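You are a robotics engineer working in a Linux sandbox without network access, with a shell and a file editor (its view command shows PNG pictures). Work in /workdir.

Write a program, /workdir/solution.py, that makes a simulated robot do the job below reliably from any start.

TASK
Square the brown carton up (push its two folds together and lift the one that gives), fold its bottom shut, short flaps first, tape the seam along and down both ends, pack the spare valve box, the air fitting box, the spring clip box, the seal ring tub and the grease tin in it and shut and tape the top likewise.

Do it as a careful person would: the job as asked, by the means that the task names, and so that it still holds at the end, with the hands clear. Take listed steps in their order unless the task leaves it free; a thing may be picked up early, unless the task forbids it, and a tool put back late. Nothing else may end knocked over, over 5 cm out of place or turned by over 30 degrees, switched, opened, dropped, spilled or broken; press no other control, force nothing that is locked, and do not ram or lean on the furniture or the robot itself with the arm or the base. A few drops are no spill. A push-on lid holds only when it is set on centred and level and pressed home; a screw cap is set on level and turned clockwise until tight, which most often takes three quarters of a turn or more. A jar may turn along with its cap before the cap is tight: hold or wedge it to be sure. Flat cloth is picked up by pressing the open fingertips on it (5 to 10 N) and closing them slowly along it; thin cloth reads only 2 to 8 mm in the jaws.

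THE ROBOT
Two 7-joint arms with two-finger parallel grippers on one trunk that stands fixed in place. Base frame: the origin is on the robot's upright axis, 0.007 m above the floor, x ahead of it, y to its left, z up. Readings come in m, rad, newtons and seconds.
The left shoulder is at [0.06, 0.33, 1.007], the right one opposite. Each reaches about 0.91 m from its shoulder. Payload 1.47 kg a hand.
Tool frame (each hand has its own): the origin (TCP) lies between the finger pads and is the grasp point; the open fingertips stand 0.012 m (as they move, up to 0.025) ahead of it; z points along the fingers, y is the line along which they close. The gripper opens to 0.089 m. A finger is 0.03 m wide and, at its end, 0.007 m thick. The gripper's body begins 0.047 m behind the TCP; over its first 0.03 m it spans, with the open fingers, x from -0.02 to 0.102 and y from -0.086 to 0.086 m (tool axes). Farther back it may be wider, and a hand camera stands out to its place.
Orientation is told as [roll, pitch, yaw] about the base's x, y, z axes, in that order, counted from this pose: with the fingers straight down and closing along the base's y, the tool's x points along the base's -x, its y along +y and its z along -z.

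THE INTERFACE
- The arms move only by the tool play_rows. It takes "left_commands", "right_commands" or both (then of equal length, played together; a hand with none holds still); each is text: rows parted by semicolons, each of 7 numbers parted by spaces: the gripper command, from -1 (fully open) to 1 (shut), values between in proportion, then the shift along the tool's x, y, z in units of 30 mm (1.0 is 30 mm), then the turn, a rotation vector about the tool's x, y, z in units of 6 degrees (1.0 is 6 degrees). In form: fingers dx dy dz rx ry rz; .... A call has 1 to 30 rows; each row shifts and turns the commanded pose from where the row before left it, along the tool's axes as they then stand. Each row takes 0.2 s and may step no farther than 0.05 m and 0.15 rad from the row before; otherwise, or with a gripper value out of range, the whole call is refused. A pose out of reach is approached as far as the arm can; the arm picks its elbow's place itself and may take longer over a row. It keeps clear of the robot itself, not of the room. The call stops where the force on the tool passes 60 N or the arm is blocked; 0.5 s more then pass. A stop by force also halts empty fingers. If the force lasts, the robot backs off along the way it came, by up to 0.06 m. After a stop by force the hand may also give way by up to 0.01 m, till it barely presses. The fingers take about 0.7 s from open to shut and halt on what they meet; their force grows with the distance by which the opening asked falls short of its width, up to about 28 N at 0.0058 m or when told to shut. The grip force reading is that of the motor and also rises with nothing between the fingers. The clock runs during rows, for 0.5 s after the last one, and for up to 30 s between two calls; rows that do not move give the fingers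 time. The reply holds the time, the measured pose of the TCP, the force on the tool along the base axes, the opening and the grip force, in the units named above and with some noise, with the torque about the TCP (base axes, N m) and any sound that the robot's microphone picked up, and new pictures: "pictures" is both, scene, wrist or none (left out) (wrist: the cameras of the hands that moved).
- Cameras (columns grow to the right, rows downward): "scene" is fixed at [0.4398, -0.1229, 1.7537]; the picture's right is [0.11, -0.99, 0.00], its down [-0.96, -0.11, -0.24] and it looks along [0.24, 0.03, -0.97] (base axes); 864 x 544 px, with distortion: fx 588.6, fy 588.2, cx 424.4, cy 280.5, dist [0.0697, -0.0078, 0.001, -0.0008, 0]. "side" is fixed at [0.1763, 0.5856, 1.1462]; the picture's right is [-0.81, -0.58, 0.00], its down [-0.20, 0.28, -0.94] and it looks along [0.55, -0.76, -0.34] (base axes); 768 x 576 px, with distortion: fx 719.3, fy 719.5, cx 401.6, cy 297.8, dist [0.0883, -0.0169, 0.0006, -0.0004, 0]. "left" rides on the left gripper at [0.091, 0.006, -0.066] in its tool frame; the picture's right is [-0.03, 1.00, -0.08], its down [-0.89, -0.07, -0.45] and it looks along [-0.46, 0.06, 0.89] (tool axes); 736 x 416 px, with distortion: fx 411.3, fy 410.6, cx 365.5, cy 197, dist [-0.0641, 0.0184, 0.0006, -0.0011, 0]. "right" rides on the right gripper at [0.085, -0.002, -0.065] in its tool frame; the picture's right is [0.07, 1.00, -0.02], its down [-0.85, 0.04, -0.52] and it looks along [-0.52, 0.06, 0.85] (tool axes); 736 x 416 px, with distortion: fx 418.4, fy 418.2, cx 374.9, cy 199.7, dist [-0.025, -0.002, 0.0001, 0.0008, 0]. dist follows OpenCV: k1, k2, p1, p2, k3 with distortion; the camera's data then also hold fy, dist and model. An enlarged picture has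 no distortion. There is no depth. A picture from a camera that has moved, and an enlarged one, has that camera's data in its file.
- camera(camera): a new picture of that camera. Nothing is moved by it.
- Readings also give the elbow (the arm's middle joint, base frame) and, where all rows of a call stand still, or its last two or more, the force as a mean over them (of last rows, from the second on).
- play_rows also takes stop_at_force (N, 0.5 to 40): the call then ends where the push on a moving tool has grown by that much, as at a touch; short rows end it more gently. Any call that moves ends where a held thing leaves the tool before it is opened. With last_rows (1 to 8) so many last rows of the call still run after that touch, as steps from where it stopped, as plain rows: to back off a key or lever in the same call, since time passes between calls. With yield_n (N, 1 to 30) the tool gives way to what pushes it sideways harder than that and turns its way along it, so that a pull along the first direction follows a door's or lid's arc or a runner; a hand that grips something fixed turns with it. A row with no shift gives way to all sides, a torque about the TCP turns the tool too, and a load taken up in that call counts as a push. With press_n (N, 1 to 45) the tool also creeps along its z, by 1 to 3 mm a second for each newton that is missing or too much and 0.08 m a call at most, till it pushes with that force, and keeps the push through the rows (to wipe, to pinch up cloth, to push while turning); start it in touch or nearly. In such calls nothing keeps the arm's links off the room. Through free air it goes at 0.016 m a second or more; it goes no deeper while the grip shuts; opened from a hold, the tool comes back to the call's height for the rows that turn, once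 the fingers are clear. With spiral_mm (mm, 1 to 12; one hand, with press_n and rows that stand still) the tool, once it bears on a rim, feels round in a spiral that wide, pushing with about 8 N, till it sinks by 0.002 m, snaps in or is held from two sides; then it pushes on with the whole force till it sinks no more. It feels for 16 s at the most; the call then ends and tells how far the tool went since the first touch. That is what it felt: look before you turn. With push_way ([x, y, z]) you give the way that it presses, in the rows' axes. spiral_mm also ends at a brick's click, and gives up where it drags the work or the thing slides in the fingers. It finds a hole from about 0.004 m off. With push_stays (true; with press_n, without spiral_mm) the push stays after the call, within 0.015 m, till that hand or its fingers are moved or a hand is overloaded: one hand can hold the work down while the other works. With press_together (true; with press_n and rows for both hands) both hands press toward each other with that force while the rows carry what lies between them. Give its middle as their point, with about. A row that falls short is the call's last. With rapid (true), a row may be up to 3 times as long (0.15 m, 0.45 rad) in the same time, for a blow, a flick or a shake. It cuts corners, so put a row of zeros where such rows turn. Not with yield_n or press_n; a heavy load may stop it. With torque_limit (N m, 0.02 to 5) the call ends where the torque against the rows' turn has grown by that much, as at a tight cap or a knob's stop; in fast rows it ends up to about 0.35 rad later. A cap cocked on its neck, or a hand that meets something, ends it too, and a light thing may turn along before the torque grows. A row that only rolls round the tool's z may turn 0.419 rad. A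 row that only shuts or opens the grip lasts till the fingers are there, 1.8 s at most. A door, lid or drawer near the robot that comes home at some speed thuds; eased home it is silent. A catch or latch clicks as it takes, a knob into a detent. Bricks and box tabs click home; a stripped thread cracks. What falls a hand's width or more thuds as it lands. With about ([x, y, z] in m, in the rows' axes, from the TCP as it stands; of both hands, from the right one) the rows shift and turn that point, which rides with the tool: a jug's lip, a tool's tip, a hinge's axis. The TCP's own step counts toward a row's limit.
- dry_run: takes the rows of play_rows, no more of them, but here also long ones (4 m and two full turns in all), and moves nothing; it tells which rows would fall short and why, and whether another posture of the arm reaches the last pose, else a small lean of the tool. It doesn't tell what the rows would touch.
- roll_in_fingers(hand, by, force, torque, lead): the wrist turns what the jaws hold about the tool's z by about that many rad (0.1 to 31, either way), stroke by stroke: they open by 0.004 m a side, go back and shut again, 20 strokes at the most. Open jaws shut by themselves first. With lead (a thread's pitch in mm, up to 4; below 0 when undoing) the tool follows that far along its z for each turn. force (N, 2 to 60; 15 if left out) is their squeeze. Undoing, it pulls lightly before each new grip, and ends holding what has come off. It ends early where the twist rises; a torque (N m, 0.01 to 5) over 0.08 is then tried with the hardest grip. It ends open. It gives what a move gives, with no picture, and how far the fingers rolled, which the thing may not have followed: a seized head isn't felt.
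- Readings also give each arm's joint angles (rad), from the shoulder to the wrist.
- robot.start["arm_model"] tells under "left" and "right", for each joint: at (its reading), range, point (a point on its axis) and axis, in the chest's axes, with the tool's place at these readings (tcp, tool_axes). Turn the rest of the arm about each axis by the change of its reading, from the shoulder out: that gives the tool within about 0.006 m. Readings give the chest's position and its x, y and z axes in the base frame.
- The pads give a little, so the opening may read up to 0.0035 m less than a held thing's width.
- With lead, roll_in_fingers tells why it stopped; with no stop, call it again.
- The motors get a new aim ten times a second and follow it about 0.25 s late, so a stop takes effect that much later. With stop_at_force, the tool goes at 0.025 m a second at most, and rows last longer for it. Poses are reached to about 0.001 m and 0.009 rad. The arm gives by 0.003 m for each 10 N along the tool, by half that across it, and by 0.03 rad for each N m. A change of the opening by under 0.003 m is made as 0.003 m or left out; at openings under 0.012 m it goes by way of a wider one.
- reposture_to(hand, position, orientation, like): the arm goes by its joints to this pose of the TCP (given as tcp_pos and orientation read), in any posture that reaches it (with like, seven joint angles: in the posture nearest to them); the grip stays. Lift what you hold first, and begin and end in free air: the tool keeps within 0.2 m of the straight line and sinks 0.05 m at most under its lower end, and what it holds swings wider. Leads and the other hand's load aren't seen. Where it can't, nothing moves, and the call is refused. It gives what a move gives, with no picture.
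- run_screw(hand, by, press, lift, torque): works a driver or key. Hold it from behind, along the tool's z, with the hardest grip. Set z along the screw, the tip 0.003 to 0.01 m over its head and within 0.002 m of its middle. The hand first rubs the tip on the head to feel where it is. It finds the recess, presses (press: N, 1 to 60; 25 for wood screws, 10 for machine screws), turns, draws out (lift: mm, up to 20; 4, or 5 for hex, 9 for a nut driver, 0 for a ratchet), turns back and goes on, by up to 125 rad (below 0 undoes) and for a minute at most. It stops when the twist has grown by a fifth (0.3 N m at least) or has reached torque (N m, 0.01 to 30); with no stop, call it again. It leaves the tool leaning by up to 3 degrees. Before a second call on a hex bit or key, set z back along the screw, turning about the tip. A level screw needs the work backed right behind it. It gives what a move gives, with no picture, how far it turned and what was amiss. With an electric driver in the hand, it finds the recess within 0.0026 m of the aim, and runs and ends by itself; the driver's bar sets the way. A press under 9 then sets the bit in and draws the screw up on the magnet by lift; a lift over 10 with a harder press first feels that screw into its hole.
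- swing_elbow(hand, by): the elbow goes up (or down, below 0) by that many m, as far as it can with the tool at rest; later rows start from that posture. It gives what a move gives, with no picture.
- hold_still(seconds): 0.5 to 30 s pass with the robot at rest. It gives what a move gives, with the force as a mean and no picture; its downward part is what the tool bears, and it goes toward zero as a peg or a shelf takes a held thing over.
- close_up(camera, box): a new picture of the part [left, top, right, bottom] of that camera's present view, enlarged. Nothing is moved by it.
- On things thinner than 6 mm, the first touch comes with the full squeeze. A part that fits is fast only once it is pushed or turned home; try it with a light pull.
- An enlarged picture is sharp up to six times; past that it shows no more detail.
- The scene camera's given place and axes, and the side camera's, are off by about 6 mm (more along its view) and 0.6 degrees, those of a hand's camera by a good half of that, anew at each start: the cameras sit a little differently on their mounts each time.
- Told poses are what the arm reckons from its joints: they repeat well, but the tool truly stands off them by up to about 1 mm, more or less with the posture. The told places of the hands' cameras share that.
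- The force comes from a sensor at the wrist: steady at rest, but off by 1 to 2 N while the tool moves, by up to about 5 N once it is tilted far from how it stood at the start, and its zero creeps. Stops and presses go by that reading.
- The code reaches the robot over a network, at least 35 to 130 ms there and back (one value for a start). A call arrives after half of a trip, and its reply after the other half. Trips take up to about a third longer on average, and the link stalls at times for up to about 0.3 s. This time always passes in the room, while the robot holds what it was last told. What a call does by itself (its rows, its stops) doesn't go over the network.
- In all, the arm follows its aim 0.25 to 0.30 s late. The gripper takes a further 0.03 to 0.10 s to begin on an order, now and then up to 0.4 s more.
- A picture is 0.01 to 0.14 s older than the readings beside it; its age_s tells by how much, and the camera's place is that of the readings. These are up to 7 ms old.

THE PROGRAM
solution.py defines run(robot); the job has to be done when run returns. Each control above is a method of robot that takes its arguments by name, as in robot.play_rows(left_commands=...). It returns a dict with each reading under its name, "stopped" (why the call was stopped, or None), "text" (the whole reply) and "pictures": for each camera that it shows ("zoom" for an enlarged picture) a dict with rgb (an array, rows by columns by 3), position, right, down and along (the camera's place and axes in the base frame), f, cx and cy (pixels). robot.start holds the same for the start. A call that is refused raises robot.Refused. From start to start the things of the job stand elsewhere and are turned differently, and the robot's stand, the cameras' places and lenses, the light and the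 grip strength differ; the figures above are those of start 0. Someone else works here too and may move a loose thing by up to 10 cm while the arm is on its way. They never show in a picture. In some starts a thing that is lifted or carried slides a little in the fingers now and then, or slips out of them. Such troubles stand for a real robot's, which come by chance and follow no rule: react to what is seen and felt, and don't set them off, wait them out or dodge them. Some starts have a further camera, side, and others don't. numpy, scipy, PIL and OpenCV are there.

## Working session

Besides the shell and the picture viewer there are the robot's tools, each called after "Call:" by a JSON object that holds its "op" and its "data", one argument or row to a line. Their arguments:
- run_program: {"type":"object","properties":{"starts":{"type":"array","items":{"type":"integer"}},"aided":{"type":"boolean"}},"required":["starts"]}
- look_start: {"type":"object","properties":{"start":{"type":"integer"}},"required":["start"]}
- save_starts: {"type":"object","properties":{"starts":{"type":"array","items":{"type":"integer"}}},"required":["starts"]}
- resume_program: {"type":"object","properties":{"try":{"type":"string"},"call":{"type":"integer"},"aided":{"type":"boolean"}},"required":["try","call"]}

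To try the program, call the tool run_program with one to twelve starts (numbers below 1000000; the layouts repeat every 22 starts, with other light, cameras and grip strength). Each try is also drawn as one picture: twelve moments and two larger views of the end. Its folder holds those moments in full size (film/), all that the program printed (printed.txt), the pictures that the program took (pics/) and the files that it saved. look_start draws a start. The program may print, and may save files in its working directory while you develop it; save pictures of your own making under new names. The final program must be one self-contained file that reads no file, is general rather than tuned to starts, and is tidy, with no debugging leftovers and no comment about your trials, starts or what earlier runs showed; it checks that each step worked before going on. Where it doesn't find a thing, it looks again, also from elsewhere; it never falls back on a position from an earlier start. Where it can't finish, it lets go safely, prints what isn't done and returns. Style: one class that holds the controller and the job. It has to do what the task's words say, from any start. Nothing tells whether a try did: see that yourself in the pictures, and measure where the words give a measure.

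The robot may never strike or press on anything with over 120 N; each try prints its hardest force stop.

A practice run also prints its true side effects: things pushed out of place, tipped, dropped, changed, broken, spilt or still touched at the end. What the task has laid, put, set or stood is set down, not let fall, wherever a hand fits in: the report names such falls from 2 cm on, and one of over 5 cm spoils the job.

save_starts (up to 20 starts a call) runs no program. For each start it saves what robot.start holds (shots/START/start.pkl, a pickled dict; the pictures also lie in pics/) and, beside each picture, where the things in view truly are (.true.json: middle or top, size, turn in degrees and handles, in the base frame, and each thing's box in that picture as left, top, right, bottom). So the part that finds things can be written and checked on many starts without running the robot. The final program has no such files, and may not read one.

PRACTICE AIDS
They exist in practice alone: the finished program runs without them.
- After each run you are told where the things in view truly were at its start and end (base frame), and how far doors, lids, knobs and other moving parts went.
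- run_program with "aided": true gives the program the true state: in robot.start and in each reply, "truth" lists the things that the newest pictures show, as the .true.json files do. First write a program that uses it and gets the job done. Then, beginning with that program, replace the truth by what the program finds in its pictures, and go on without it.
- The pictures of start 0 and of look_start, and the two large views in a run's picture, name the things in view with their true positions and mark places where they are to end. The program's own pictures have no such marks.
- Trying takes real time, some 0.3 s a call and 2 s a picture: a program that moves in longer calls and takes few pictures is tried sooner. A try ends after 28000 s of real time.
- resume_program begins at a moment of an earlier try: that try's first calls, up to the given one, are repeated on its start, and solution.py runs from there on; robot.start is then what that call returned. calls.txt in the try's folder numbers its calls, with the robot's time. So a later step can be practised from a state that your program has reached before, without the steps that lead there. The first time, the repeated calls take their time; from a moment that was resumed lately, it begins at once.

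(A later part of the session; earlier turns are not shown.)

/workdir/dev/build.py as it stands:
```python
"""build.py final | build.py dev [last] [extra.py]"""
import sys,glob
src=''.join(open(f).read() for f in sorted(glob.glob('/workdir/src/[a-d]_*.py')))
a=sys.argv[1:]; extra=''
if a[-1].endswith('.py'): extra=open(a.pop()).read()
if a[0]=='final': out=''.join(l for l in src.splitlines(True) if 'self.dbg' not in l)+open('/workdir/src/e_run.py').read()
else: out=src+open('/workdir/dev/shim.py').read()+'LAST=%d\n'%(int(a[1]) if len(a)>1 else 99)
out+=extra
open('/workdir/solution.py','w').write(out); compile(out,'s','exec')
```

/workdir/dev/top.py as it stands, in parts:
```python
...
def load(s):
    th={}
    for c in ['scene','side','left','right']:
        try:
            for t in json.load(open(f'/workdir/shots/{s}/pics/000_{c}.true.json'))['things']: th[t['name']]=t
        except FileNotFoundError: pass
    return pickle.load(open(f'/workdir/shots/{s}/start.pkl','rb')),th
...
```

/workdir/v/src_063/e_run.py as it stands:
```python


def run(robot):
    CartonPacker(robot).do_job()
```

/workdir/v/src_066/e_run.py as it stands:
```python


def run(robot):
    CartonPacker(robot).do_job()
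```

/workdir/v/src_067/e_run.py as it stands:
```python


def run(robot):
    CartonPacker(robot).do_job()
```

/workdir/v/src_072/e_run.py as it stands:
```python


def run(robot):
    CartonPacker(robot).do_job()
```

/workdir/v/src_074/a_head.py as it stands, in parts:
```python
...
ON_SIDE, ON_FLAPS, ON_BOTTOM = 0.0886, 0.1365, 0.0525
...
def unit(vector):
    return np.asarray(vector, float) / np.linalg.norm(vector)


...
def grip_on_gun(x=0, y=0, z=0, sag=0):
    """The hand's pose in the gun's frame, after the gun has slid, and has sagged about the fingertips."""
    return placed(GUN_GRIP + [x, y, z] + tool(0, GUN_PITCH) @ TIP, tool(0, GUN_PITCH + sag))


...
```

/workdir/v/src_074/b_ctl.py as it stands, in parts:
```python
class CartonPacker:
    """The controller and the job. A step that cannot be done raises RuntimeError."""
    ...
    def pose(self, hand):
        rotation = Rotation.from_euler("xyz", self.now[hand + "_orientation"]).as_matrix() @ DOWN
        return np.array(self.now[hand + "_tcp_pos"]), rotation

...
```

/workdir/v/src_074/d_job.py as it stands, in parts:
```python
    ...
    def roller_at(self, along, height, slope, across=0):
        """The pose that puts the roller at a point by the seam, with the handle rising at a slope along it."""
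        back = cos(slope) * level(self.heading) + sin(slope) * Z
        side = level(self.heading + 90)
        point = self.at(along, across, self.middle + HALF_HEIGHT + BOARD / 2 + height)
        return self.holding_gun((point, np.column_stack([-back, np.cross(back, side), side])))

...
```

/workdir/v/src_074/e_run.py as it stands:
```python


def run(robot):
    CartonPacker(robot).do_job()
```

```bash
cd /workdir && sed -n '562,838p' src/d_job.py; ls runs/074_start225/pics | tail -14; ls runs/074_start225/film
```

```text
    def shut_long_flaps(self):
        """Shuts the long flaps anew, which have been folded before."""
        for hand in HANDS[::-1]:
            self.travel(hand, shifted(self.on_long_flap(hand, 10, 0.01, 0.01), 0.05 * Z))
            self.opening[hand] = 0
            self.move(**{hand: [self.on_long_flap(hand, angle, 0.01, 0.005) for angle in (10, 30, 50)]}, speed=0.06)
        self.close_seam()

    def close_seam(self):
        """Shuts the right long flap by its face, which leaves the seam free for the left hand and its flap."""
        self.move(right=[self.on_long_flap("right", *step) for step in
                         ((48, 0.028, 0.006), (62, 0.03, 0.002), (76, 0.032), (90, 0.032))], speed=0.045)
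        if self.move(left=[self.on_long_flap("left", angle) for angle in (60, 75, 90)], stop_at_force=18):
            raise RuntimeError("a long flap jammed")
        self.shift("left", -0.007 * Z, speed=0.04)
        self.shift("right", 0.03 * Z, 0.1 * Z + 0.1 * level(self.heading + 90))
        self.hold_seam()

    def hold_seam(self):
        """Makes the left hand press firmly on the shut flaps; a stop of either arm takes that pressure off."""
        for _ in range(4):
            self.shift("left", (self.force("left")[2] - 20) / STIFFNESS * Z, speed=0.04)
            offset = self.pose("left")[0] - self.on_long_flap("left", 90)[0]
            if self.force("left")[2] > 16 or offset[2] < -0.007:
                break
        self.seam_held = -0.007 < offset[2] < 0.008 and np.linalg.norm(offset) < 0.032
        if not self.seam_held:
            raise RuntimeError("the flaps are not held shut")

    # ---------------------------------------------------------------------------------------------------- taping

    def holding_gun(self, gun):
        """The pose of the right hand that gives the gun a pose."""
        position, rotation = self.gun_in_hand
        return gun[0] + gun[1] @ position, gun[1] @ rotation

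    def roller_at(self, along, height, slope, across=0):
        """The pose that puts the roller at a point by the seam, with the handle rising at a slope along it."""
        back = cos(slope) * level(self.heading) + sin(slope) * Z
        side = level(self.heading + 90)
        point = self.at(along, across, self.middle + HALF_HEIGHT + BOARD / 2 + height)
        return self.holding_gun((point, np.column_stack([-back, np.cross(back, side), side])))

    def carrying_pose(self):
        return np.array([0.6, -0.5, self.table + 0.27]), tool(-20, 40)

    def take_gun(self):
        """Takes up the gun by its handle, after bringing it to lie so that this can be done."""
        self.gun_in_hand = grip_on_gun()
        for _ in range(10):
            self.look_for_gun()
            remedy = self.remedy_for_gun()
            if remedy:
                remedy()
                if self.seam_held:
                    self.hold_seam()
                    self.look_at_seam()
            elif self.look_closely_at_gun():
                grip = self.holding_gun(self.gun)
                if self.grip_handle(grip):
                    self.gun_as_gripped = self.find_gun_in_hand(self.picture("right", open_hand=False))
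                    if self.gun_as_gripped is not None:
                        self.holding["right"], self.handle_width = True, self.now["right_opening"]
                        self.shift("right", 0.06 * Z, speed=0.05)
                        self.move(right=[shifted(grip, 0.12 * Z - 0.05 * X), self.carrying_pose()])
                        return
                self.leave_handle()
        raise RuntimeError("the tape gun could not be taken up")

    def remedy_for_gun(self):
        """What has to be done next so that the gun can be taken up as it lies, or None."""
        origin, axes = self.gun
        end, hub_up = origin + axes @ GUN_END, axes[2, 2]
        if hub_up < -0.5 and self.inside_table(end) < -0.03 and abs(heading_of(axes[:, 0]) + 8) < 15:
            return self.roll_gun_over
        if (hub_up < 0.5 or axes[:, 0] @ level(self.bearing("right", origin + axes @ GUN_GRIP)) < -0.25
                or np.any(distance_to(self.standing_carton(), [origin, end]) < (0.07, 0.13))):
            return self.fetch_gun
        if not self.within_reach("right", shifted(self.holding_gun(self.gun), 0.05 * Z)):
            return self.pull_gun
        return None

    def grip_handle(self, pose):
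        """Lowers the right fingers round the gun's handle and shuts them; returns whether they have it."""
        self.opening["right"] = 0.065
        self.move(right=shifted(pose, 0.045 * Z), speed=0.1)
        self.move(right=pose, stop_at_force=4)
        if np.linalg.norm(self.pose("right")[0] - pose[0]) > 0.005:
            return False
        self.fingers("right", 0)
        return self.has_hold("right")

    def leave_handle(self):
        self.holding["right"] = False
        self.fingers("right", 0.075)
        self.shift("right", 0.05 * Z, 0.08 * Z - 0.04 * X)

    def measure_gun_in_hand(self):
        slip = self.find_gun_in_hand(self.picture("right", open_hand=False))
        if slip is None:
            raise RuntimeError("the tape gun sits askew in the fingers")
        self.gun_in_hand = grip_on_gun(*(slip - self.gun_as_gripped))

    def pull_gun(self):
        """Slides the gun nearer: by its handle if it lies crosswise, which turns it too, or else by its roll."""
        origin, axes = self.gun
        outward = level(self.bearing("right", origin + axes @ GUN_HUB))
        crosswise = outward @ axes[:, 1]
        if abs(crosswise) > 0.5:
            top, to_edge = [-0.215, GUN_GRIP[1], 0.012], 0.014
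            way = -0.06 * unit(outward + np.sign(crosswise) * axes[:, 1])
        else:
            top, to_edge, way = GUN_HUB, ROLL_RADIUS, -0.07 * outward
        self.drag("right", self.hooking("right", origin + axes @ top, to_edge, way), way)

    def drag_gun(self):
        """Slides a fallen gun by its roll toward the free part of the table."""
        origin, axes = self.gun
        top = origin + axes @ (GUN_HUB * [1, 1, axes[2, 2]])
        doubt = 0.027 * (abs(axes[2, 2]) < 0.5)  # the place of a gun that stands on edge is known only roughly
        way = (0.1 + 2 * doubt) * unit((self.brink - 0.1 * Y - top) * [1, 1, 0])
        self.drag("right", self.hooking("right", top, ROLL_RADIUS + doubt, way, self.standing_carton()), way)

    def fetch_gun(self):
        """Brings a fallen gun to the table's edge, and its handle toward the robot as far as one grip allows."""
        (origin, axes), carton = self.gun, self.standing_carton()
        point, middle, heading = origin + axes @ GUN_HANDLE, origin + axes @ GUN_MIDDLE, heading_of(axes[:, 0])
        way, bearing = (self.brink - middle) * [1, 1, 0], self.bearing("right", point)
        aside = wrap(2 * (heading - bearing)) / 2
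        for pitch in (0, 20, GUN_PITCH):
            grip = point, tool(bearing + aside, pitch)
            room = distance_to(carton, hand_points(grip, OPEN)).min()
            if room > 0.01 and self.within_reach("right", shifted(grip, 0.1 * Z)):
                break
        else:
            self.drag_gun()
            return
        twist = np.clip(aside + wrap(heading_of(self.edges[0][0]) - 8 - heading), pitch - 130, 130 - pitch) - aside
        turns = [turn(Z, angle) for angle in np.linspace(0, twist, 6)]
        if abs(axes[2, 2]) < 0.5:  # it stands on edge, and is tilted till it comes to lie
            way += 0.05 * X
            tilt = np.sign(level(heading + 90) @ level(bearing))
            turns = [turn(level(heading), tilt * angle) for angle in (0, 25, 50)]
        poses = [grip, shifted(grip, way * [0.3, 0.5, 0])]
        poses += [(middle + way + rotation @ (point - middle), rotation @ grip[1]) for rotation in turns]
        self.travel("right", shifted(grip, 0.1 * Z))
        if self.grip_handle(grip):
            self.move(right=[shifted(pose, 0.012 * Z) for pose in poses] + poses[-1:], speed=0.1)
        self.leave_handle()

    def roll_gun_over(self):
        """Rolls over a gun that lies hub down at the table's edge, with the hand in line with its handle."""
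        def on_end(lift, roll, pitch=90):
            origin, axes = self.gun
            return origin + axes @ GUN_END + lift * Z, tool(heading_of(axes[:, 0]), pitch) @ turn(Z, -roll)

        self.travel("right", on_end(0.08, 35, 80), POSTURE_ROLL)
        if self.grip_handle(on_end(0, 8)):
            self.move(right=[on_end(0.027 * sin(roll) ** 0.5, roll) for roll in range(20, 181, 20)])
        self.fingers("right", 0.05)
        self.move(right=[shifted(self.aim["right"], 0.045 * Z), on_end(0.12, 90, 60)], speed=0.1)

    def place_for_gun(self):
        """The pose in which the gun was found, or the nearest to it that the arm reaches."""
        home, axes = self.gun_home
        middle = home + axes @ GUN_MIDDLE
        nearer = -level(self.bearing("right", middle))
        choices = itertools.product(np.arange(0, 0.2, 0.01), range(-60, 61, 6))
        for distance, twist in sorted(choices, key=lambda choice: (choice[0] / 0.04) ** 4 + (choice[1] / 25) ** 4):
            rotation = turn(Z, twist) @ axes
            place = middle + distance * nearer - rotation @ GUN_MIDDLE, rotation
            if self.within_reach("right", shifted(self.holding_gun(place), 0.05 * Z)):
                return place
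        raise RuntimeError("the tape gun's place is out of reach")

    def put_gun_back(self):
        pose = self.holding_gun(self.place_for_gun())
        self.travel("right", self.carrying_pose())
        self.move(right=[shifted(pose, 0.12 * Z - 0.05 * X), shifted(pose, 0.035 * Z)], speed=0.15)
        self.move(right=shifted(pose, 0.001 * Z), stop_at_force=10)
        self.leave_handle()

    def roll_on_wall(self, end, slope, *heights):
        """Presses the roller on the near (1) or far (-1) wall at height after height; returns the along aimed at."""
        along = end * (HALF_LENGTH + BOARD + ROLLER + 0.012)
        self.move(right=self.roller_at(along, heights[0], slope), speed=0.1)
        self.gun_weight, opening, push = self.force("right"), self.now["right_opening"], 0
        for height in heights:
            for _ in range(8):
                along -= end * np.clip((6.5 - push) * (1 / STIFFNESS + GUN_GIVE * sin(slope) ** 2), -0.004, 0.012)
                self.roll((along, height, slope))
                push = end * (self.force("right") - self.gun_weight) @ level(self.heading)
                pried = self.now["right_opening"] > opening + 0.0009  # a weak grip passes on no more
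                if push > (4.3 if pried else 5.7):
                    break
            else:
                raise RuntimeError("the roller did not bear on the carton's end")
        return along

    def roll_on_seam(self, height, *stops):
        """Rolls from stop to stop, each an along and a slope, and keeps up the push; returns the height aimed at."""
        for along, slope in stops:
            for _ in range(3):
                self.roll((along, height, slope))
                push = np.linalg.norm(self.force("right") - self.gun_weight)
                height += np.clip((push - 8) * (1 / STIFFNESS + GUN_GIVE * cos(slope) ** 2), -0.005, 0.004)
                if push > 5.5:
                    break
            else:
                raise RuntimeError("the roller did not bear on the seam")
        return height

    def roll(self, *way):
        self.move(right=[self.roller_at(*point) for point in way], speed=0.04, spin=20)

    def lay_strip(self):
        """Lays one strip up the far end, along the seam and down the near end, and cuts it."""
        end = HALF_LENGTH + BOARD
        self.travel("right", self.roller_at(-0.16, 0.02, 81, -0.14), POSTURE_TAPE)
        self.measure_gun_in_hand()
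        self.hold_seam()
        self.move(right=[self.roller_at(-0.165, -0.052, 81, -0.1), self.roller_at(-0.165, -0.052, 81)], speed=0.15)
        if self.now["right_opening"] < self.handle_width - 0.0002:
            raise RuntimeError("the tape gun's handle has slid to the fingertips")
        self.sounds = []
        far = self.roll_on_wall(-1, 81, -0.052)
        self.roll((far, -0.008, 76), (-end - 0.008, 0.003, 74), (-end - 0.004, ROLLER, 73), (-end + 0.006, ROLLER, 73))
        height = self.roll_on_seam(0.007, (-end + 0.014, 73), (-0.075, 73), (-0.025, 73))
        if "rip" not in self.sounds:
            raise RuntimeError("the tape was not heard to unroll")

        # Tape and roller hold the flaps now; the left hand makes way, and then steadies the carton from the side.
        pins = [placed(self.at(0, 0.025, self.middle + HALF_HEIGHT), tool(90, -pitch)) for pitch in (30, 37, 44)]
        pin = min(pins, key=lambda pose: self.overreach("left", shifted(pose, 0.025 * Z)))
        lifted = shifted(self.aim["left"], 0.06 * Z + 0.01 * level(self.heading))
        self.seam_held = False
        self.move(left=[lifted, shifted(lifted, 0.12 * level(self.heading - 90)), shifted(pin, 0.05 * Z + 0.16 * Y)])
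        self.roll_on_seam(height, (0.02, 66), (0.07, 58), (end - 0.008, 42))
        self.move(left=shifted(pin, 0.025 * Z))
        self.move(left=shifted(pin, -0.012 * Z), speed=0.04)
        self.roll((end, ROLLER, 40), (end + 0.02, ROLLER, 40))
        near = self.roll_on_wall(1, 39, -0.012, -0.033, -0.053)

        # Raising the handle brings the blade to the wall.
        self.sounds = []
        for slope in (44, 48, 51, 54):
            self.roll((near + 0.003, -0.053, slope))
            if "snap" in self.sounds:
                break
        self.move(right=self.roller_at(0.165, -0.05, 45), speed=0.13)
        self.move(left=[shifted(pin, 0.025 * Z), shifted(pin, 0.09 * Z + 0.16 * Y)])
        self.move(right=[self.roller_at(0.165, 0.04, 50), self.roller_at(0.12, 0.1, 50, -0.03)], speed=0.13)

    def tape_seam(self):
        """Tapes the seam; once more if the tape is not seen all along."""
        strips = 0
        while self.seam_held or not self.tape_is_laid():
            if strips == 2:
                raise RuntimeError("the tape does not lie all along the seam and down both ends")
            if not self.seam_held:
                self.turn_shut(ASKEW)
                self.shut_long_flaps()
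            self.look_at_seam()
            self.take_gun()
            self.lay_strip()
            self.put_gun_back()
            strips += 1

    def tidy_gun(self):
        """Puts the gun back if it is not where it belongs."""
        self.look_for_gun()
        (origin, axes), (home, home_axes) = self.gun, self.place_for_gun()
        if (np.linalg.norm(origin - home + (axes - home_axes) @ GUN_MIDDLE) > 0.02
                or abs(wrap(heading_of(axes[:, 0]) - heading_of(home_axes[:, 0]))) > 10):
            self.take_gun()
            self.put_gun_back()

169_right.json
169_right.png
180_right.json
180_right.png
205_right.json
205_right.png
208_right.json
208_right.png
210_right.json
210_right.png
214_right.json
214_right.png
222_right.json
222_right.png
00_0s.png
01_21s.png
02_45s.png
03_63s.png
04_88s.png
05_110s.png
06_140s.png
07_165s.png
08_211s.png
09_252s.png
10_313s.png
11_364s.png
```

```bash
cd /workdir && python3 dev/build.py dev 4; grep -n "self.spot" src/*.py; for d in runs/073_start2* runs/067* runs/066*; do echo -n "${d#*start} L$(( ${d#*start} % 22 )) "; grep "table 0" $d/log.txt | head -1; done | sort -k2.2n | cut -c1-100
```

```text
src/b_ctl.py:18:        self.spot = np.array([0.63, -0.15, self.table])  # where on it the carton is worked on
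src/c_see.py:303:        yield from self.pictures_from("right", (self.spot + [-0.05, -0.04, 0.52], tool(0, 33)),
src/c_see.py:304:                                      viewing(self.spot + 0.1 * Z, 50, 20, 0.5), resting("right"))
src/d_job.py:21:        self.spot = np.array([x, y, self.table])
src/d_job.py:54:        return block(self.spot, ASKEW, (0.26, 0.19, 0.2))
src/d_job.py:86:        x, y, _ = (outline_of(item) - self.spot).T
src/d_job.py:99:        points = points[(points[:, 1] > self.spot[1] + 0.18) & (distance_to(self.items[name], points) > 0)
src/d_job.py:354:            self.foot, self.heading = self.spot, ACROSS
src/d_job.py:418:            self.move_pairs([hands(self.foot + part * (self.spot - self.foot),
src/d_job.py:420:                             for part in np.linspace(0, 1, 7)] + [hands(self.spot, ACROSS, middle + 0.012, 90, -0.007)],
src/d_job.py:422:            self.foot, self.heading, self.middle = self.spot, ACROSS, middle
src/d_job.py:423:            self.move_pairs([hands(self.spot, ACROSS, middle - 0.002, 90, -0.007)], speed=0.03)
src/d_job.py:424:            self.move_pairs([hands(self.spot, ACROSS, middle, 90, 0.03)], speed=0.06)
src/d_job.py:425:            self.move_pairs([hands(self.spot, ACROSS, 0.21, tipped, 0.06) for tipped in (90, 45, 0)])
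src/d_job.py:426:        self.move_pairs([hands(self.spot, ACROSS, 0.3, 0, 0.08)])
src/d_job.py:432:            point = self.foot + part * (self.spot - self.foot) - (HALF_WIDTH + BOARD / 2) * level(heading - 90)
src/d_job.py:437:            if np.linalg.norm(self.foot - self.spot) < 0.02 and abs(self.heading - ASKEW) < 5:
src/d_job.py:448:            self.foot, self.heading = self.spot, ASKEW
src/d_job.py:455:            point = self.foot + part * (self.spot - self.foot) - 0.02 * level(heading - 90)
src/d_job.py:458:        if np.linalg.norm(self.foot - self.spot) < 0.03 and abs(self.heading - goal) < 8:
src/d_job.py:467:        self.foot, self.heading = self.spot, goal
179 L3   44 table 0.7657 [ 0.6509 -0.05    0.7657] [(-2, 0.52), (-92, -0.447)]
181 L5   44 table 0.7535 [ 0.6919 -0.05    0.7535] [(-1, 0.56), (-91, -0.47)]
182 L6   44 table 0.7580 [ 0.615  -0.0966  0.758 ] [(3, 0.476), (-87, -0.442)]
186 L10   44 table 0.7628 [ 0.6471 -0.0511  0.7628] [(6, 0.504), (-84, -0.366)]
187 L11   44 table 0.7638 [ 0.6183 -0.0922  0.7638] [(-6, 0.49), (-96, -0.384)]
188 L12   46 table 0.7654 [ 0.631  -0.0749  0.7654] [(5, 0.49), (-85, -0.429)]
189 L13   44 table 0.7606 [ 0.6264 -0.0813  0.7606] [(-6, 0.498), (-96, -0.436)]
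190 L14   44 table 0.7583 [ 0.615  -0.0966  0.7583] [(-6, 0.48), (-96, -0.44)]
191 L15   44 table 0.7637 [ 0.645  -0.0543  0.7637] [(5, 0.504), (-85, -0.459)]
192 L16   44 table 0.7662 [ 0.6373 -0.0658  0.7662] [(-4, 0.508), (-94, -0.489)]
193 L17   46 table 0.7521 [ 0.6631 -0.05    0.7521] [(5, 0.522), (-85, -0.447)]
194 L18   46 table 0.7665 [ 0.6183 -0.0923  0.7665] [(1, 0.484), (-89, -0.427)]
195 L19   46 table 0.7628 [ 0.6474 -0.0508  0.7628] [(3, 0.51), (-87, -0.43)]
196 L20   44 table 0.7509 [ 0.6232 -0.0857  0.7509] [(7, 0.478), (-83, -0.393)]
197 L21   44 table 0.7657 [ 0.6191 -0.0912  0.7657] [(4, 0.48), (-86, -0.49)]
198 L0   44 table 0.7533 [ 0.6177 -0.093   0.7533] [(2, 0.482), (-88, -0.463)]
199 L1   44 table 0.7684 [ 0.6612 -0.05    0.7684] [(6, 0.518), (-84, -0.412)]
200 L2   46 table 0.7632 [ 0.615  -0.0966  0.7632] [(-6, 0.478), (-96, -0.478)]
201 L3   46 table 0.7658 [ 0.6469 -0.0516  0.7658] [(-2, 0.516), (-92, -0.449)]
202 L4   44 table 0.7616 [ 0.619  -0.0913  0.7616] [(0, 0.486), (-90, -0.442)]
203 L5   46 table 0.7538 [ 0.6899 -0.05    0.7538] [(-1, 0.558), (-91, -0.474)]
204 L6   44 table 0.7589 [ 0.6153 -0.0962  0.7589] [(3, 0.478), (-87, -0.438)]
205 L7   44 table 0.7641 [ 0.619  -0.0914  0.7641] [(5, 0.478), (-85, -0.357)]
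206 L8   44 table 0.7669 [ 0.6271 -0.0804  0.7669] [(4, 0.488), (-86, -0.454)]
207 L9   44 table 0.7662 [ 0.6394 -0.0629  0.7662] [(-4, 0.51), (-94, -0.441)]
208 L10   44 table 0.7629 [ 0.6471 -0.0511  0.7629] [(6, 0.504), (-84, -0.362)]
209 L11   44 table 0.7643 [ 0.6204 -0.0895  0.7643] [(-6, 0.492), (-96, -0.386)]
210 L12   46 table 0.7651 [ 0.629  -0.0777  0.7651] [(5, 0.488), (-85, -0.431)]
211 L13   44 table 0.7606 [ 0.6264 -0.0813  0.7606] [(-6, 0.498), (-96, -0.436)]
212 L14   44 table 0.7579 [ 0.615  -0.0966  0.7579] [(-6, 0.478), (-96, -0.44)]
213 L15   44 table 0.7650 [ 0.6471 -0.0511  0.765 ] [(6, 0.504), (-84, -0.444)]
214 L16   46 table 0.7669 [ 0.6373 -0.0658  0.7669] [(-4, 0.508), (-94, -0.489)]
215 L17   44 table 0.7512 [ 0.6631 -0.05    0.7512] [(5, 0.522), (-85, -0.449)]
216 L18   44 table 0.7670 [ 0.6183 -0.0923  0.767 ] [(1, 0.484), (-89, -0.427)]
217 L19   44 table 0.7622 [ 0.6474 -0.0508  0.7622] [(3, 0.51), (-87, -0.43)]
218 L20   44 table 0.7511 [ 0.623  -0.086   0.7511] [(6, 0.48), (-84, -0.4)]
```

Call:
{"op": "run_program", "data": {
  "starts": [225]
}}

```text
start 225: the program ran to its end; ended at 366 s after 197 calls; force stops 0; side effects: sp gun is still touched; picture: runs/075_start225/film.png
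truly, at the start (base frame, m): brown carton middle [0.663, -0.175, 0.756], turned -91.0 degrees; spare valve box middle [0.772, 0.034, 0.773], turned -79.0 degrees; brown carton inside top [0.619, -0.174, 0.842], turned -91.0 degrees; air fitting box middle [0.633, 0.183, 0.771], turned 152.0 degrees; spring clip box middle [0.743, 0.247, 0.769], turned 14.0 degrees; seal ring tub middle [0.865, 0.065, 0.774], turned -72.0 degrees; grease tin middle [0.669, 0.041, 0.771], turned 139.0 degrees; brown carton back bottom flap middle [0.565, -0.343, 0.765], turned to 0.0 degrees (shut 90.0, open 0.0); brown carton front bottom flap middle [0.569, -0.173, 0.756], turned to 0.0 degrees (shut 90.0, open 0.0); brown carton left bottom flap middle [0.574, -0.138, 0.762], turned to 0.0 degrees (shut 90.0, open 0.0); brown carton right bottom flap middle [0.568, -0.378, 0.759], turned to -0.0 degrees (shut 90.0, open 0.0); brown carton back wall middle [0.659, -0.345, 0.765], turned to 178.0 degrees (shut 90.0, open 0.0); brown carton left wall middle [0.664, -0.14, 0.762], turned to 2.0 degrees (shut 90.0, open 0.0); brown carton right wall middle [0.658, -0.38, 0.759], turned to 2.0 degrees (shut 90.0, open 0.0)
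truly, at the end (base frame, m): brown carton middle [0.661, -0.133, 0.89], turned -27.0 degrees; spare valve box middle [0.73, 0.335, 0.773], turned 0.0 degrees; brown carton inside top [0.7, -0.056, 0.935], turned -27.0 degrees; air fitting box middle [0.633, 0.183, 0.771], turned 152.0 degrees; spring clip box middle [0.743, 0.247, 0.769], turned 14.0 degrees; seal ring tub middle [0.79, 0.169, 0.774], turned -66.0 degrees; grease tin middle [0.656, 0.273, 0.771], turned 160.0 degrees; red tape gun middle [0.8, -0.165, 1.171], turned -22.0 degrees; brown carton front bottom flap middle [0.677, -0.103, 0.967], turned to 52.2 degrees (shut 90.0, open 0.0); brown carton right bottom flap middle [0.771, -0.091, 0.939], turned to 87.5 degrees (shut 90.0, open 0.0); brown carton back bottom flap middle [0.724, -0.008, 0.967], turned to 52.1 degrees (shut 90.0, open 0.0); brown carton right wall middle [0.809, -0.11, 0.89], turned to 89.9 degrees (shut 90.0, open 0.0); brown carton left bottom flap middle [0.63, -0.02, 0.939], turned to 87.5 degrees (shut 90.0, open 0.0); brown carton back wall middle [0.739, 0.022, 0.89], turned to 90.1 degrees (shut 90.0, open 0.0); brown carton left wall middle [0.591, -0.001, 0.89], turned to 89.9 degrees (shut 90.0, open 0.0); brown carton right top flap middle [0.809, -0.11, 0.8], turned to 0.0 degrees (shut 90.0, open 0.0)
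truly, parts that move: brown carton back bottom flap turns from 90 (shut) to 0 (open) degrees: 0 at the start, 0 to 90.3 on the way, 52.1 at the end; brown carton front bottom flap turns from 90 (shut) to 0 (open) degrees: 0 at the start, 0 to 90.3 on the way, 52.2 at the end; brown carton left bottom flap turns from 90 (shut) to 0 (open) degrees: 0 at the start, 0 to 99.7 on the way, 87.5 at the end; brown carton right bottom flap turns from 90 (shut) to 0 (open) degrees: -0 at the start, -0 to 96.8 on the way, 87.5 at the end; brown carton back wall turns from 90 (shut) to 0 (open) degrees: 178 at the start, 45 to 178 on the way, 90.1 at the end; brown carton left wall turns from 90 (shut) to 0 (open) degrees: 2 at the start, 2 to 103.2 on the way, 89.9 at the end; brown carton right wall turns from 90 (shut) to 0 (open) degrees: 2 at the start, 2 to 135 on the way, 89.9 at the end; brown carton right top flap turns from 90 (shut) to 0 (open) degrees: -0 at the start, -0 to -0 on the way, 0 at the end
```

```bash
cd /workdir && tail -32 runs/075_start225/log.txt | cut -c1-170; tail -18 runs/075_start225/trace.txt | cut -c1-330; sed -n 1,30p src/d_job.py; for r in 067_start203 066_start181; do grep -A8 "STEP [48]" runs/$r/log.txt | grep "carton\|inhand"; done
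```

```text
STEP 0 get_bearings call 0 t 0
  37 sleeve -0.2 [664 -175] 88.5 share 0.89 {}
  44 gun ('[765 -589]', 32, 1)
  44 table 0.7539 [ 0.6869 -0.05    0.7539] [(-2, 0.556), (-92, -0.487)]
STEP 1 make_room call 44 t 65
STEP 2 stand_bottom_up call 86 t 134
  89 sleeve 0.9 [664 -177] 88.7 share 0.89 {}
  91 gun ('[765 -590]', 32, 1)
  108 sleeve 33.2 [686 -47] 89.8 share 0.87 {}
  125 sleeve 93.1 [686 -47] 90.0 share 0.86 {}
  138 carton 0.3 moved [0.0 -1.1] -0.5 share 0.83
  148 carton -6.8 moved [7.9 -4.8] 0.2 share 0.84
STEP 3 fold_shut call 148 t 281
STEP 4 tape_seam call 167 t 324
  170 carton 1.0 moved [8.2 -1.6] 2.7 share 0.82
  172 gun ('[765 -589]', 32, 1)
  174 gun ('[765 -590]', 32, 1)
  178 inhand [0.2 0.3 2.1 0.9]
  185 inhand [0.1 0.3 2.5 8.7]
! 187 a pose was out of reach lay_strip:1723<tape_seam:1766
Stopped: a pose was out of reach. Not done: tape the bottom; stand it upright; pack the items; fold the top shut; tape the top; put the tape gun back
The right hand is not clear: a pose was out of reach.
180 347 take_gun:1566<tape_seam:1765 l p[630 -17 966] F[-1.1 1.5 17.8] o0.0/21 q[0.6 0.4 -0.0 1.6 0.0 0.7 1.6] r p[599 -500 1023] F[0.3 0.0 -5.1] o22.0/26 q[-0.6 -0.1 0.2 2.3 -0.0 0.3 0.1] 
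181 REFUSED it found no way there; nothing moved [-0.5615648169173515, 0.684674389294562, 0.8201979577957059, 1.0728521490647585, 0.2943639642573993, 1.0058749421029796, 1.8641182150720363]
182 348 travel:539<lay_strip:1720<tape_seam:1766 l p[630 -17 966] F[-1.5 1.3 17.9] o0.0/21 q[0.6 0.4 -0.0 1.6 0.0 0.7 1.6] r p[696 -407 1045] F[0.4 0.3 -5.0] o22.0/26 q[-0.5 0.2 0.3 1.9 0.1 0.5 0.6] 
183 350 travel:539<lay_strip:1720<tape_seam:1766 l p[630 -17 966] F[-2.1 1.9 18.5] o0.0/21 q[0.6 0.4 -0.0 1.6 0.0 0.7 1.6] r p[756 -309 1087] F[0.6 0.2 -4.0] o22.0/26 q[-0.5 0.4 0.6 1.5 0.2 0.8 1.2] 
184 351 travel:539<lay_strip:1720<tape_seam:1766 l p[630 -17 966] F[-2.5 2.2 18.5] o0.0/21 q[0.6 0.4 -0.0 1.6 0.0 0.7 1.6] r p[783 -258 1156] F[1.1 -0.3 -4.5] o22.0/26 q[-0.5 0.7 0.8 1.1 0.3 1.0 1.8] 
185 351 measure_gun_in_hand:1600<lay_strip:1721<tape_seam:1766 right
186 352 hold_seam:1523<lay_strip:1722<tape_seam:1766 l p[630 -17 966] F[-3.1 2.5 19.8] o0.0/20 q[0.6 0.4 -0.0 1.6 0.0 0.7 1.6] 
187 355 lay_strip:1723<tape_seam:1766 l p[630 -17 966] F[-3.0 2.5 19.9] o0.0/21 q[0.6 0.4 -0.0 1.6 0.0 0.7 1.6] r p[839 -155 1085] F[0.8 0.3 -4.2] o22.0/26 q[-0.0 1.1 0.6 0.4 0.1 1.1 2.1] right hand out of reach, approached as far as the arm can: row 7 (row 7: the arm is stretched; short by 0.026 m and 0.0 rad)
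188 355  scene
189 355  side
190 357 let_go:1901 l p[630 -17 966] F[-2.7 2.1 19.6] o0.0/21 q[0.6 0.4 -0.0 1.6 0.0 0.7 1.6] r p[814 -154 1146] F[0.4 0.4 -3.9] o22.0/26 q[-0.0 1.0 0.6 0.4 0.1 1.3 2.1] right hand out of reach, approached as far as the arm can: row 3 (row 3: the arm is stretched; short by 0.02 m and 0.0 rad)
191 358 let_go:1901 l p[630 -17 966] F[-3.5 2.8 20.2] o0.0/20 q[0.6 0.4 -0.0 1.6 0.0 0.7 1.6] r p[806 -154 1163] F[0.6 0.2 -4.1] o22.0/26 q[-0.1 0.9 0.6 0.4 0.1 1.3 2.1] right hand out of reach, approached as far as the arm can: row 1 (row 1: the arm is stretched; short by 0.01 m and 0.0 rad)
192 359 let_go:1901 l p[630 -17 966] F[-3.0 2.3 19.7] o0.0/21 q[0.6 0.4 -0.0 1.6 0.0 0.7 1.6] r p[802 -154 1170] F[0.4 -0.1 -3.9] o22.0/26 q[-0.1 0.9 0.6 0.5 0.0 1.2 2.2] right hand out of reach, approached as far as the arm can: row 1 (row 1: the arm is stretched; short by 0.019 m and 0.0 rad)
193 360 let_go:1901 l p[630 -17 966] F[-2.7 2.4 19.5] o0.0/20 q[0.6 0.4 -0.0 1.6 0.0 0.7 1.6] r p[793 -154 1188] F[1.0 0.0 -4.1] o22.0/25 q[-0.1 0.9 0.6 0.4 0.0 1.3 2.2] right hand out of reach, approached as far as the arm can: row 1 (row 1: the arm is stretched; short by 0.01 m and 0.0 rad)
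194 361 let_go:1901 l p[630 -17 966] F[-2.7 2.3 19.6] o0.0/21 q[0.6 0.4 -0.0 1.6 0.0 0.7 1.6] r p[784 -154 1204] F[0.5 -0.2 -3.8] o22.0/26 q[-0.0 0.9 0.6 0.3 0.0 1.4 2.2] right hand out of reach, approached as far as the arm can: row 1 (row 1: the arm is stretched; short by 0.01 m and 0.0 rad)
195 362 let_go:1901 l p[630 -17 966] F[-2.4 1.9 19.4] o0.0/21 q[0.6 0.4 -0.0 1.6 0.0 0.7 1.6] r p[777 -155 1220] F[0.4 -0.5 -3.4] o22.0/26 q[-0.1 0.8 0.6 0.5 0.0 1.3 2.2] right hand out of reach, approached as far as the arm can: row 1 (row 1: the arm is stretched; short by 0.01 m and 0.0 rad)
196 364 let_go:1899 l p[630 -16 1066] F[-1.2 0.3 -0.4] o0.0/20 q[0.6 0.4 -0.0 1.4 0.0 1.0 1.6] 
197 366 travel:539<rest:557<let_go:1903 l p[520 240 1270] F[-1.8 -0.1 0.1] o0.0/21 q[0.2 -0.4 0.0 1.8 -0.2 1.1 0.3] 

    # ------------------------------------------------------------------------------------------ clearing the table

    def get_bearings(self):
        """Finds the table and what is on it, and picks the spot to work on."""
        for hand in HANDS:
            self.rest(hand)
        self.calibrate("right")
        pictures = self.calibrate("left")
        self.find_edges(pictures)
        self.look_at_sleeve()
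        self.rest("right")
        self.look_for_items()
        self.feel_table()
        self.find_edges(pictures)
        self.look_for_gun()
        self.gun_home = self.gun
        normal, distance = self.edges[0]
        x = max(0.615, (distance + 0.07 * normal[1]) / normal[0] + 0.133)
        y = min(-0.05, 0.33 - np.sqrt(max(0.7 ** 2 - (x - 0.06) ** 2, 0)))
        self.spot = np.array([x, y, self.table])
        self.brink = (distance + 0.085) * normal + 0.56 * np.cross(normal, Z)

    def feel_table(self):
        """Finds the table's height by touching it where it is bare."""
        things = [*self.items.values(), self.carton()]
        free = max((point for point in self.table_points(0.05) if self.within_reach("left", (point, tool(0, 8)))),
                   key=lambda point: min(distance_to(thing, point)[0] for thing in things))
        self.travel("left", touching(free + 0.12 * Z, Z, tool(self.bearing("left", free), 15)))
        self.opening["left"] = 0
  173 carton -0.5 moved [-5.6 1.8] -3.8 share 0.82
  181 inhand [1.6 -0.6 0.4 2.0]
  185 inhand [1.3 -0.2 1.0 1.1]
  222 carton -0.8 moved [-0.1 -0.7] 0.2 share 0.93
  395 carton 0.7 moved [0.3 0.1] -0.1 share 0.84
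  403 inhand [0.2 -0.4 0.3 1.7]
  407 inhand [-0.4 -0.6 1.2 0.9]
  443 carton 0.4 moved [-0.3 -1.2] 0.1 share 0.94
  195 carton -1.6 moved [6.6 -4.0] -3.4 share 0.83
  203 inhand [-0.8 0.1 3.3 3.0]
  207 inhand [-1.4 0.9 3.5 4.8]
  249 carton -1.5 moved [-1.0 -2.1] 0.4 share 0.92
  416 carton 1.2 moved [-5.7 8.0] 0.4 share 0.82
  424 inhand [-1.5 0.7 3.0 2.7]
  428 inhand [-2.3 0.8 3.2 1.6]
  466 carton 0.9 moved [0.8 -3.3] 0.3 share 0.94
```

```bash
cd /workdir && grep -n "ASKEW" src/*.py dev/shim.py dev/mock2.py | cut -c1-170; sed -n '428,485p' src/d_job.py; ls shots | head -3; cat > dev/r9.py <<'E'
import sys,pickle,glob,numpy as np
src=''.join(open(f).read() for f in sorted(glob.glob('/workdir/src/[a-d]_*.py')))
exec(src)
class R: pass
r=R(); r.start=pickle.load(open(sorted(glob.glob('/workdir/shots/*/start.pkl'))[0],'rb'))
c=CartonPacker(r)
def over(hand,pose):
    along = pose[1][:, 2]; wrist = pose[0] - 0.247 * along - c.arms[hand]["points"][0]
    return 1000*(np.linalg.norm(wrist - 0.076 * unit(wrist - along * (wrist @ along))) - 0.632)
for spot in ([.615,-.097,.765],[.637,-.066,.767],[.647,-.051,.765],[.662,-.05,.768],[.69,-.05,.754],[.69,-.05,.768]):
  for mid in (ON_FLAPS,):
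    for sag,dx in ((2,0),(9,0),(9,.016)):
        out=[]
        for h in (154,150,146,142,138):
            c.table=spot[2]; c.foot=np.array(spot)+dx*X; c.heading=h; c.middle=mid; c.gun_in_hand=grip_on_gun(0,0,0,sag)
            out.append('%4.0f/%4.0f/%4.0f'%(over('right',c.roller_at(-0.165,-0.052,81)),over('right',c.roller_at(-0.128,-0.008,76)),over('right',c.roller_at(-0.16,0.02,81,-.14))))
        print(spot,sag,dx,' | '.join(out))
E
python3 dev/r9.py; cat runs/0{60,62,63,66,67,73}*/log.txt | grep inhand | awk '{gsub(/\]/,"",$NF); v[NR]=$NF} NR>1{d=$NF-p; if(d>5) c[int(d)]++} {p=$NF} END{for(k in c) print k,c[k]; print NR}'
```

```text
src/a_head.py:38:ACROSS, ASKEW = 90, 150  # headings of its length: for work from both ends, and for folding, packing and taping
src/d_job.py:54:        return block(self.spot, ASKEW, (0.26, 0.19, 0.2))
src/d_job.py:431:            heading = self.heading + part * (ASKEW - self.heading)
src/d_job.py:437:            if np.linalg.norm(self.foot - self.spot) < 0.02 and abs(self.heading - ASKEW) < 5:
src/d_job.py:443:            lag = 0.045 * level(ASKEW) * (self.middle == ON_FLAPS)  # with no bottom yet, its far wall trails
src/d_job.py:448:            self.foot, self.heading = self.spot, ASKEW
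src/d_job.py:822:                self.turn_shut(ASKEW)
    def turn_askew(self):
        """Turns the open carton on the spot, by its near long flap."""
        def pinch(part):
            heading = self.heading + part * (ASKEW - self.heading)
            point = self.foot + part * (self.spot - self.foot) - (HALF_WIDTH + BOARD / 2) * level(heading - 90)
            return point + (self.middle + HALF_HEIGHT + 0.07) * Z, tool(heading - 180)

        for _ in range(4):
            self.look_at_carton(shut=False)
            if np.linalg.norm(self.foot - self.spot) < 0.02 and abs(self.heading - ASKEW) < 5:
                return
            self.travel("right", shifted(pinch(0), 0.09 * Z))
            self.fingers("right", 0.06)
            self.move(right=pinch(0), speed=0.1)
            self.fingers("right", 0)
            lag = 0.045 * level(ASKEW) * (self.middle == ON_FLAPS)  # with no bottom yet, its far wall trails
            self.move(right=[shifted(pinch(part), part * lag) for part in np.linspace(0, 1, 7)] + [pinch(1)],
                      speed=0.05, spin=30)
            self.fingers("right", 0.04)
            self.shift("right", 0.09 * Z)
            self.foot, self.heading = self.spot, ASKEW
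        raise RuntimeError("the carton could not be turned")

    def turn_shut(self, goal):
        """Turns the carton on the spot to a heading, between both hands, once its flaps are folded."""
        def hands(part, gap, lift=0):
            heading = self.heading + part * (goal - self.heading)
            point = self.foot + part * (self.spot - self.foot) - 0.02 * level(heading - 90)
            return self.clasp(point + (self.middle + HALF_HEIGHT - 0.012 + lift) * Z, heading, 40, 0, gap)

        if np.linalg.norm(self.foot - self.spot) < 0.03 and abs(self.heading - goal) < 8:
            return
        for hand, pose in zip(HANDS[::-1], hands(0, 0.022, 0.07)[::-1]):
            self.travel(hand, pose)
            self.opening[hand] = 0
        self.move_pairs([hands(0, 0.022, 0.04), hands(0, 0.022), hands(0, -0.001)], speed=0.04)
        self.move_pairs([hands(part, -0.001) for part in np.linspace(0, 1, 11)], speed=0.1, spin=25)
        self.move_pairs([hands(1, 0.025)], speed=0.05)
        self.move_pairs([hands(1, 0.06, 0.1)])
        self.foot, self.heading = self.spot, goal
        self.look_at_carton(shut=True)

    def stand_bottom_up(self):
        if self.middle == ON_SIDE:
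            self.square_up()
            self.tip_over(ON_FLAPS)
        self.turn_askew()

    def stand_upright(self):
        if self.middle == ON_FLAPS:
            self.look_at_carton(shut=True)
            self.turn_shut(ACROSS)
            self.tip_over(ON_SIDE, ON_BOTTOM)
        elif self.middle == ON_SIDE:
            self.look_at_sleeve()
            self.tip_over(ON_BOTTOM)
        self.turn_askew()

0
1
10
[0.615, -0.097, 0.765] 2 0  -59/ -96/ -74 |  -74/-108/ -96 |  -88/-120/-117 | -103/-131/-138 | -118/-142/-158
[0.615, -0.097, 0.765] 9 0  -44/ -80/ -60 |  -57/ -90/ -80 |  -71/-101/ -99 |  -84/-111/-119 |  -98/-120/-138
[0.615, -0.097, 0.765] 9 0.016  -29/ -66/ -47 |  -43/ -76/ -67 |  -56/ -87/ -86 |  -70/ -97/-106 |  -83/-107/-125
[0.637, -0.066, 0.767] 2 0  -36/ -73/ -60 |  -51/ -85/ -82 |  -66/ -96/-103 |  -81/-107/-124 |  -95/-118/-144
[0.637, -0.066, 0.767] 9 0  -21/ -56/ -45 |  -34/ -67/ -65 |  -48/ -77/ -85 |  -62/ -87/-104 |  -75/ -96/-123
[0.637, -0.066, 0.767] 9 0.016   -6/ -42/ -31 |  -20/ -53/ -51 |  -33/ -63/ -71 |  -47/ -73/ -91 |  -60/ -82/-110
[0.647, -0.051, 0.765] 2 0  -27/ -63/ -54 |  -42/ -75/ -76 |  -56/ -86/ -98 |  -71/ -97/-119 |  -85/-108/-139
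[0.647, -0.051, 0.765] 9 0  -11/ -46/ -39 |  -25/ -56/ -59 |  -38/ -67/ -79 |  -52/ -77/ -98 |  -65/ -86/-117
[0.647, -0.051, 0.765] 9 0.016    4/ -32/ -25 |  -10/ -42/ -45 |  -24/ -53/ -66 |  -37/ -63/ -85 |  -51/ -72/-104
[0.662, -0.05, 0.768] 2 0  -12/ -48/ -40 |  -26/ -60/ -62 |  -41/ -71/ -83 |  -56/ -82/-104 |  -70/ -93/-125
[0.662, -0.05, 0.768] 9 0    4/ -31/ -25 |  -10/ -42/ -45 |  -23/ -52/ -65 |  -37/ -62/ -84 |  -50/ -71/-103
[0.662, -0.05, 0.768] 9 0.016   19/ -17/ -11 |    5/ -28/ -31 |   -8/ -38/ -51 |  -22/ -48/ -71 |  -36/ -58/ -90
[0.69, -0.05, 0.754] 2 0   10/ -28/ -22 |   -5/ -40/ -44 |  -19/ -52/ -66 |  -34/ -63/ -87 |  -49/ -74/-108
[0.69, -0.05, 0.754] 9 0   25/ -12/  -7 |   11/ -23/ -28 |   -2/ -33/ -48 |  -16/ -44/ -68 |  -30/ -53/ -88
[0.69, -0.05, 0.754] 9 0.016   40/   2/   7 |   26/  -9/ -14 |   13/ -19/ -34 |   -1/ -29/ -54 |  -15/ -39/ -74
[0.69, -0.05, 0.768] 2 0   15/ -23/ -15 |   -0/ -35/ -37 |  -15/ -46/ -59 |  -30/ -57/ -81 |  -44/ -68/-101
[0.69, -0.05, 0.768] 9 0   30/  -6/  -0 |   16/ -17/ -21 |    3/ -27/ -41 |  -11/ -37/ -61 |  -24/ -47/ -80
[0.69, -0.05, 0.768] 9 0.016   45/   8/  13 |   31/  -3/  -7 |   17/ -13/ -27 |    4/ -23/ -47 |  -10/ -33/ -67
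5 3
6 7
7 15
8 7
9 5
10 2
11 3
12 1
13 1
283
```

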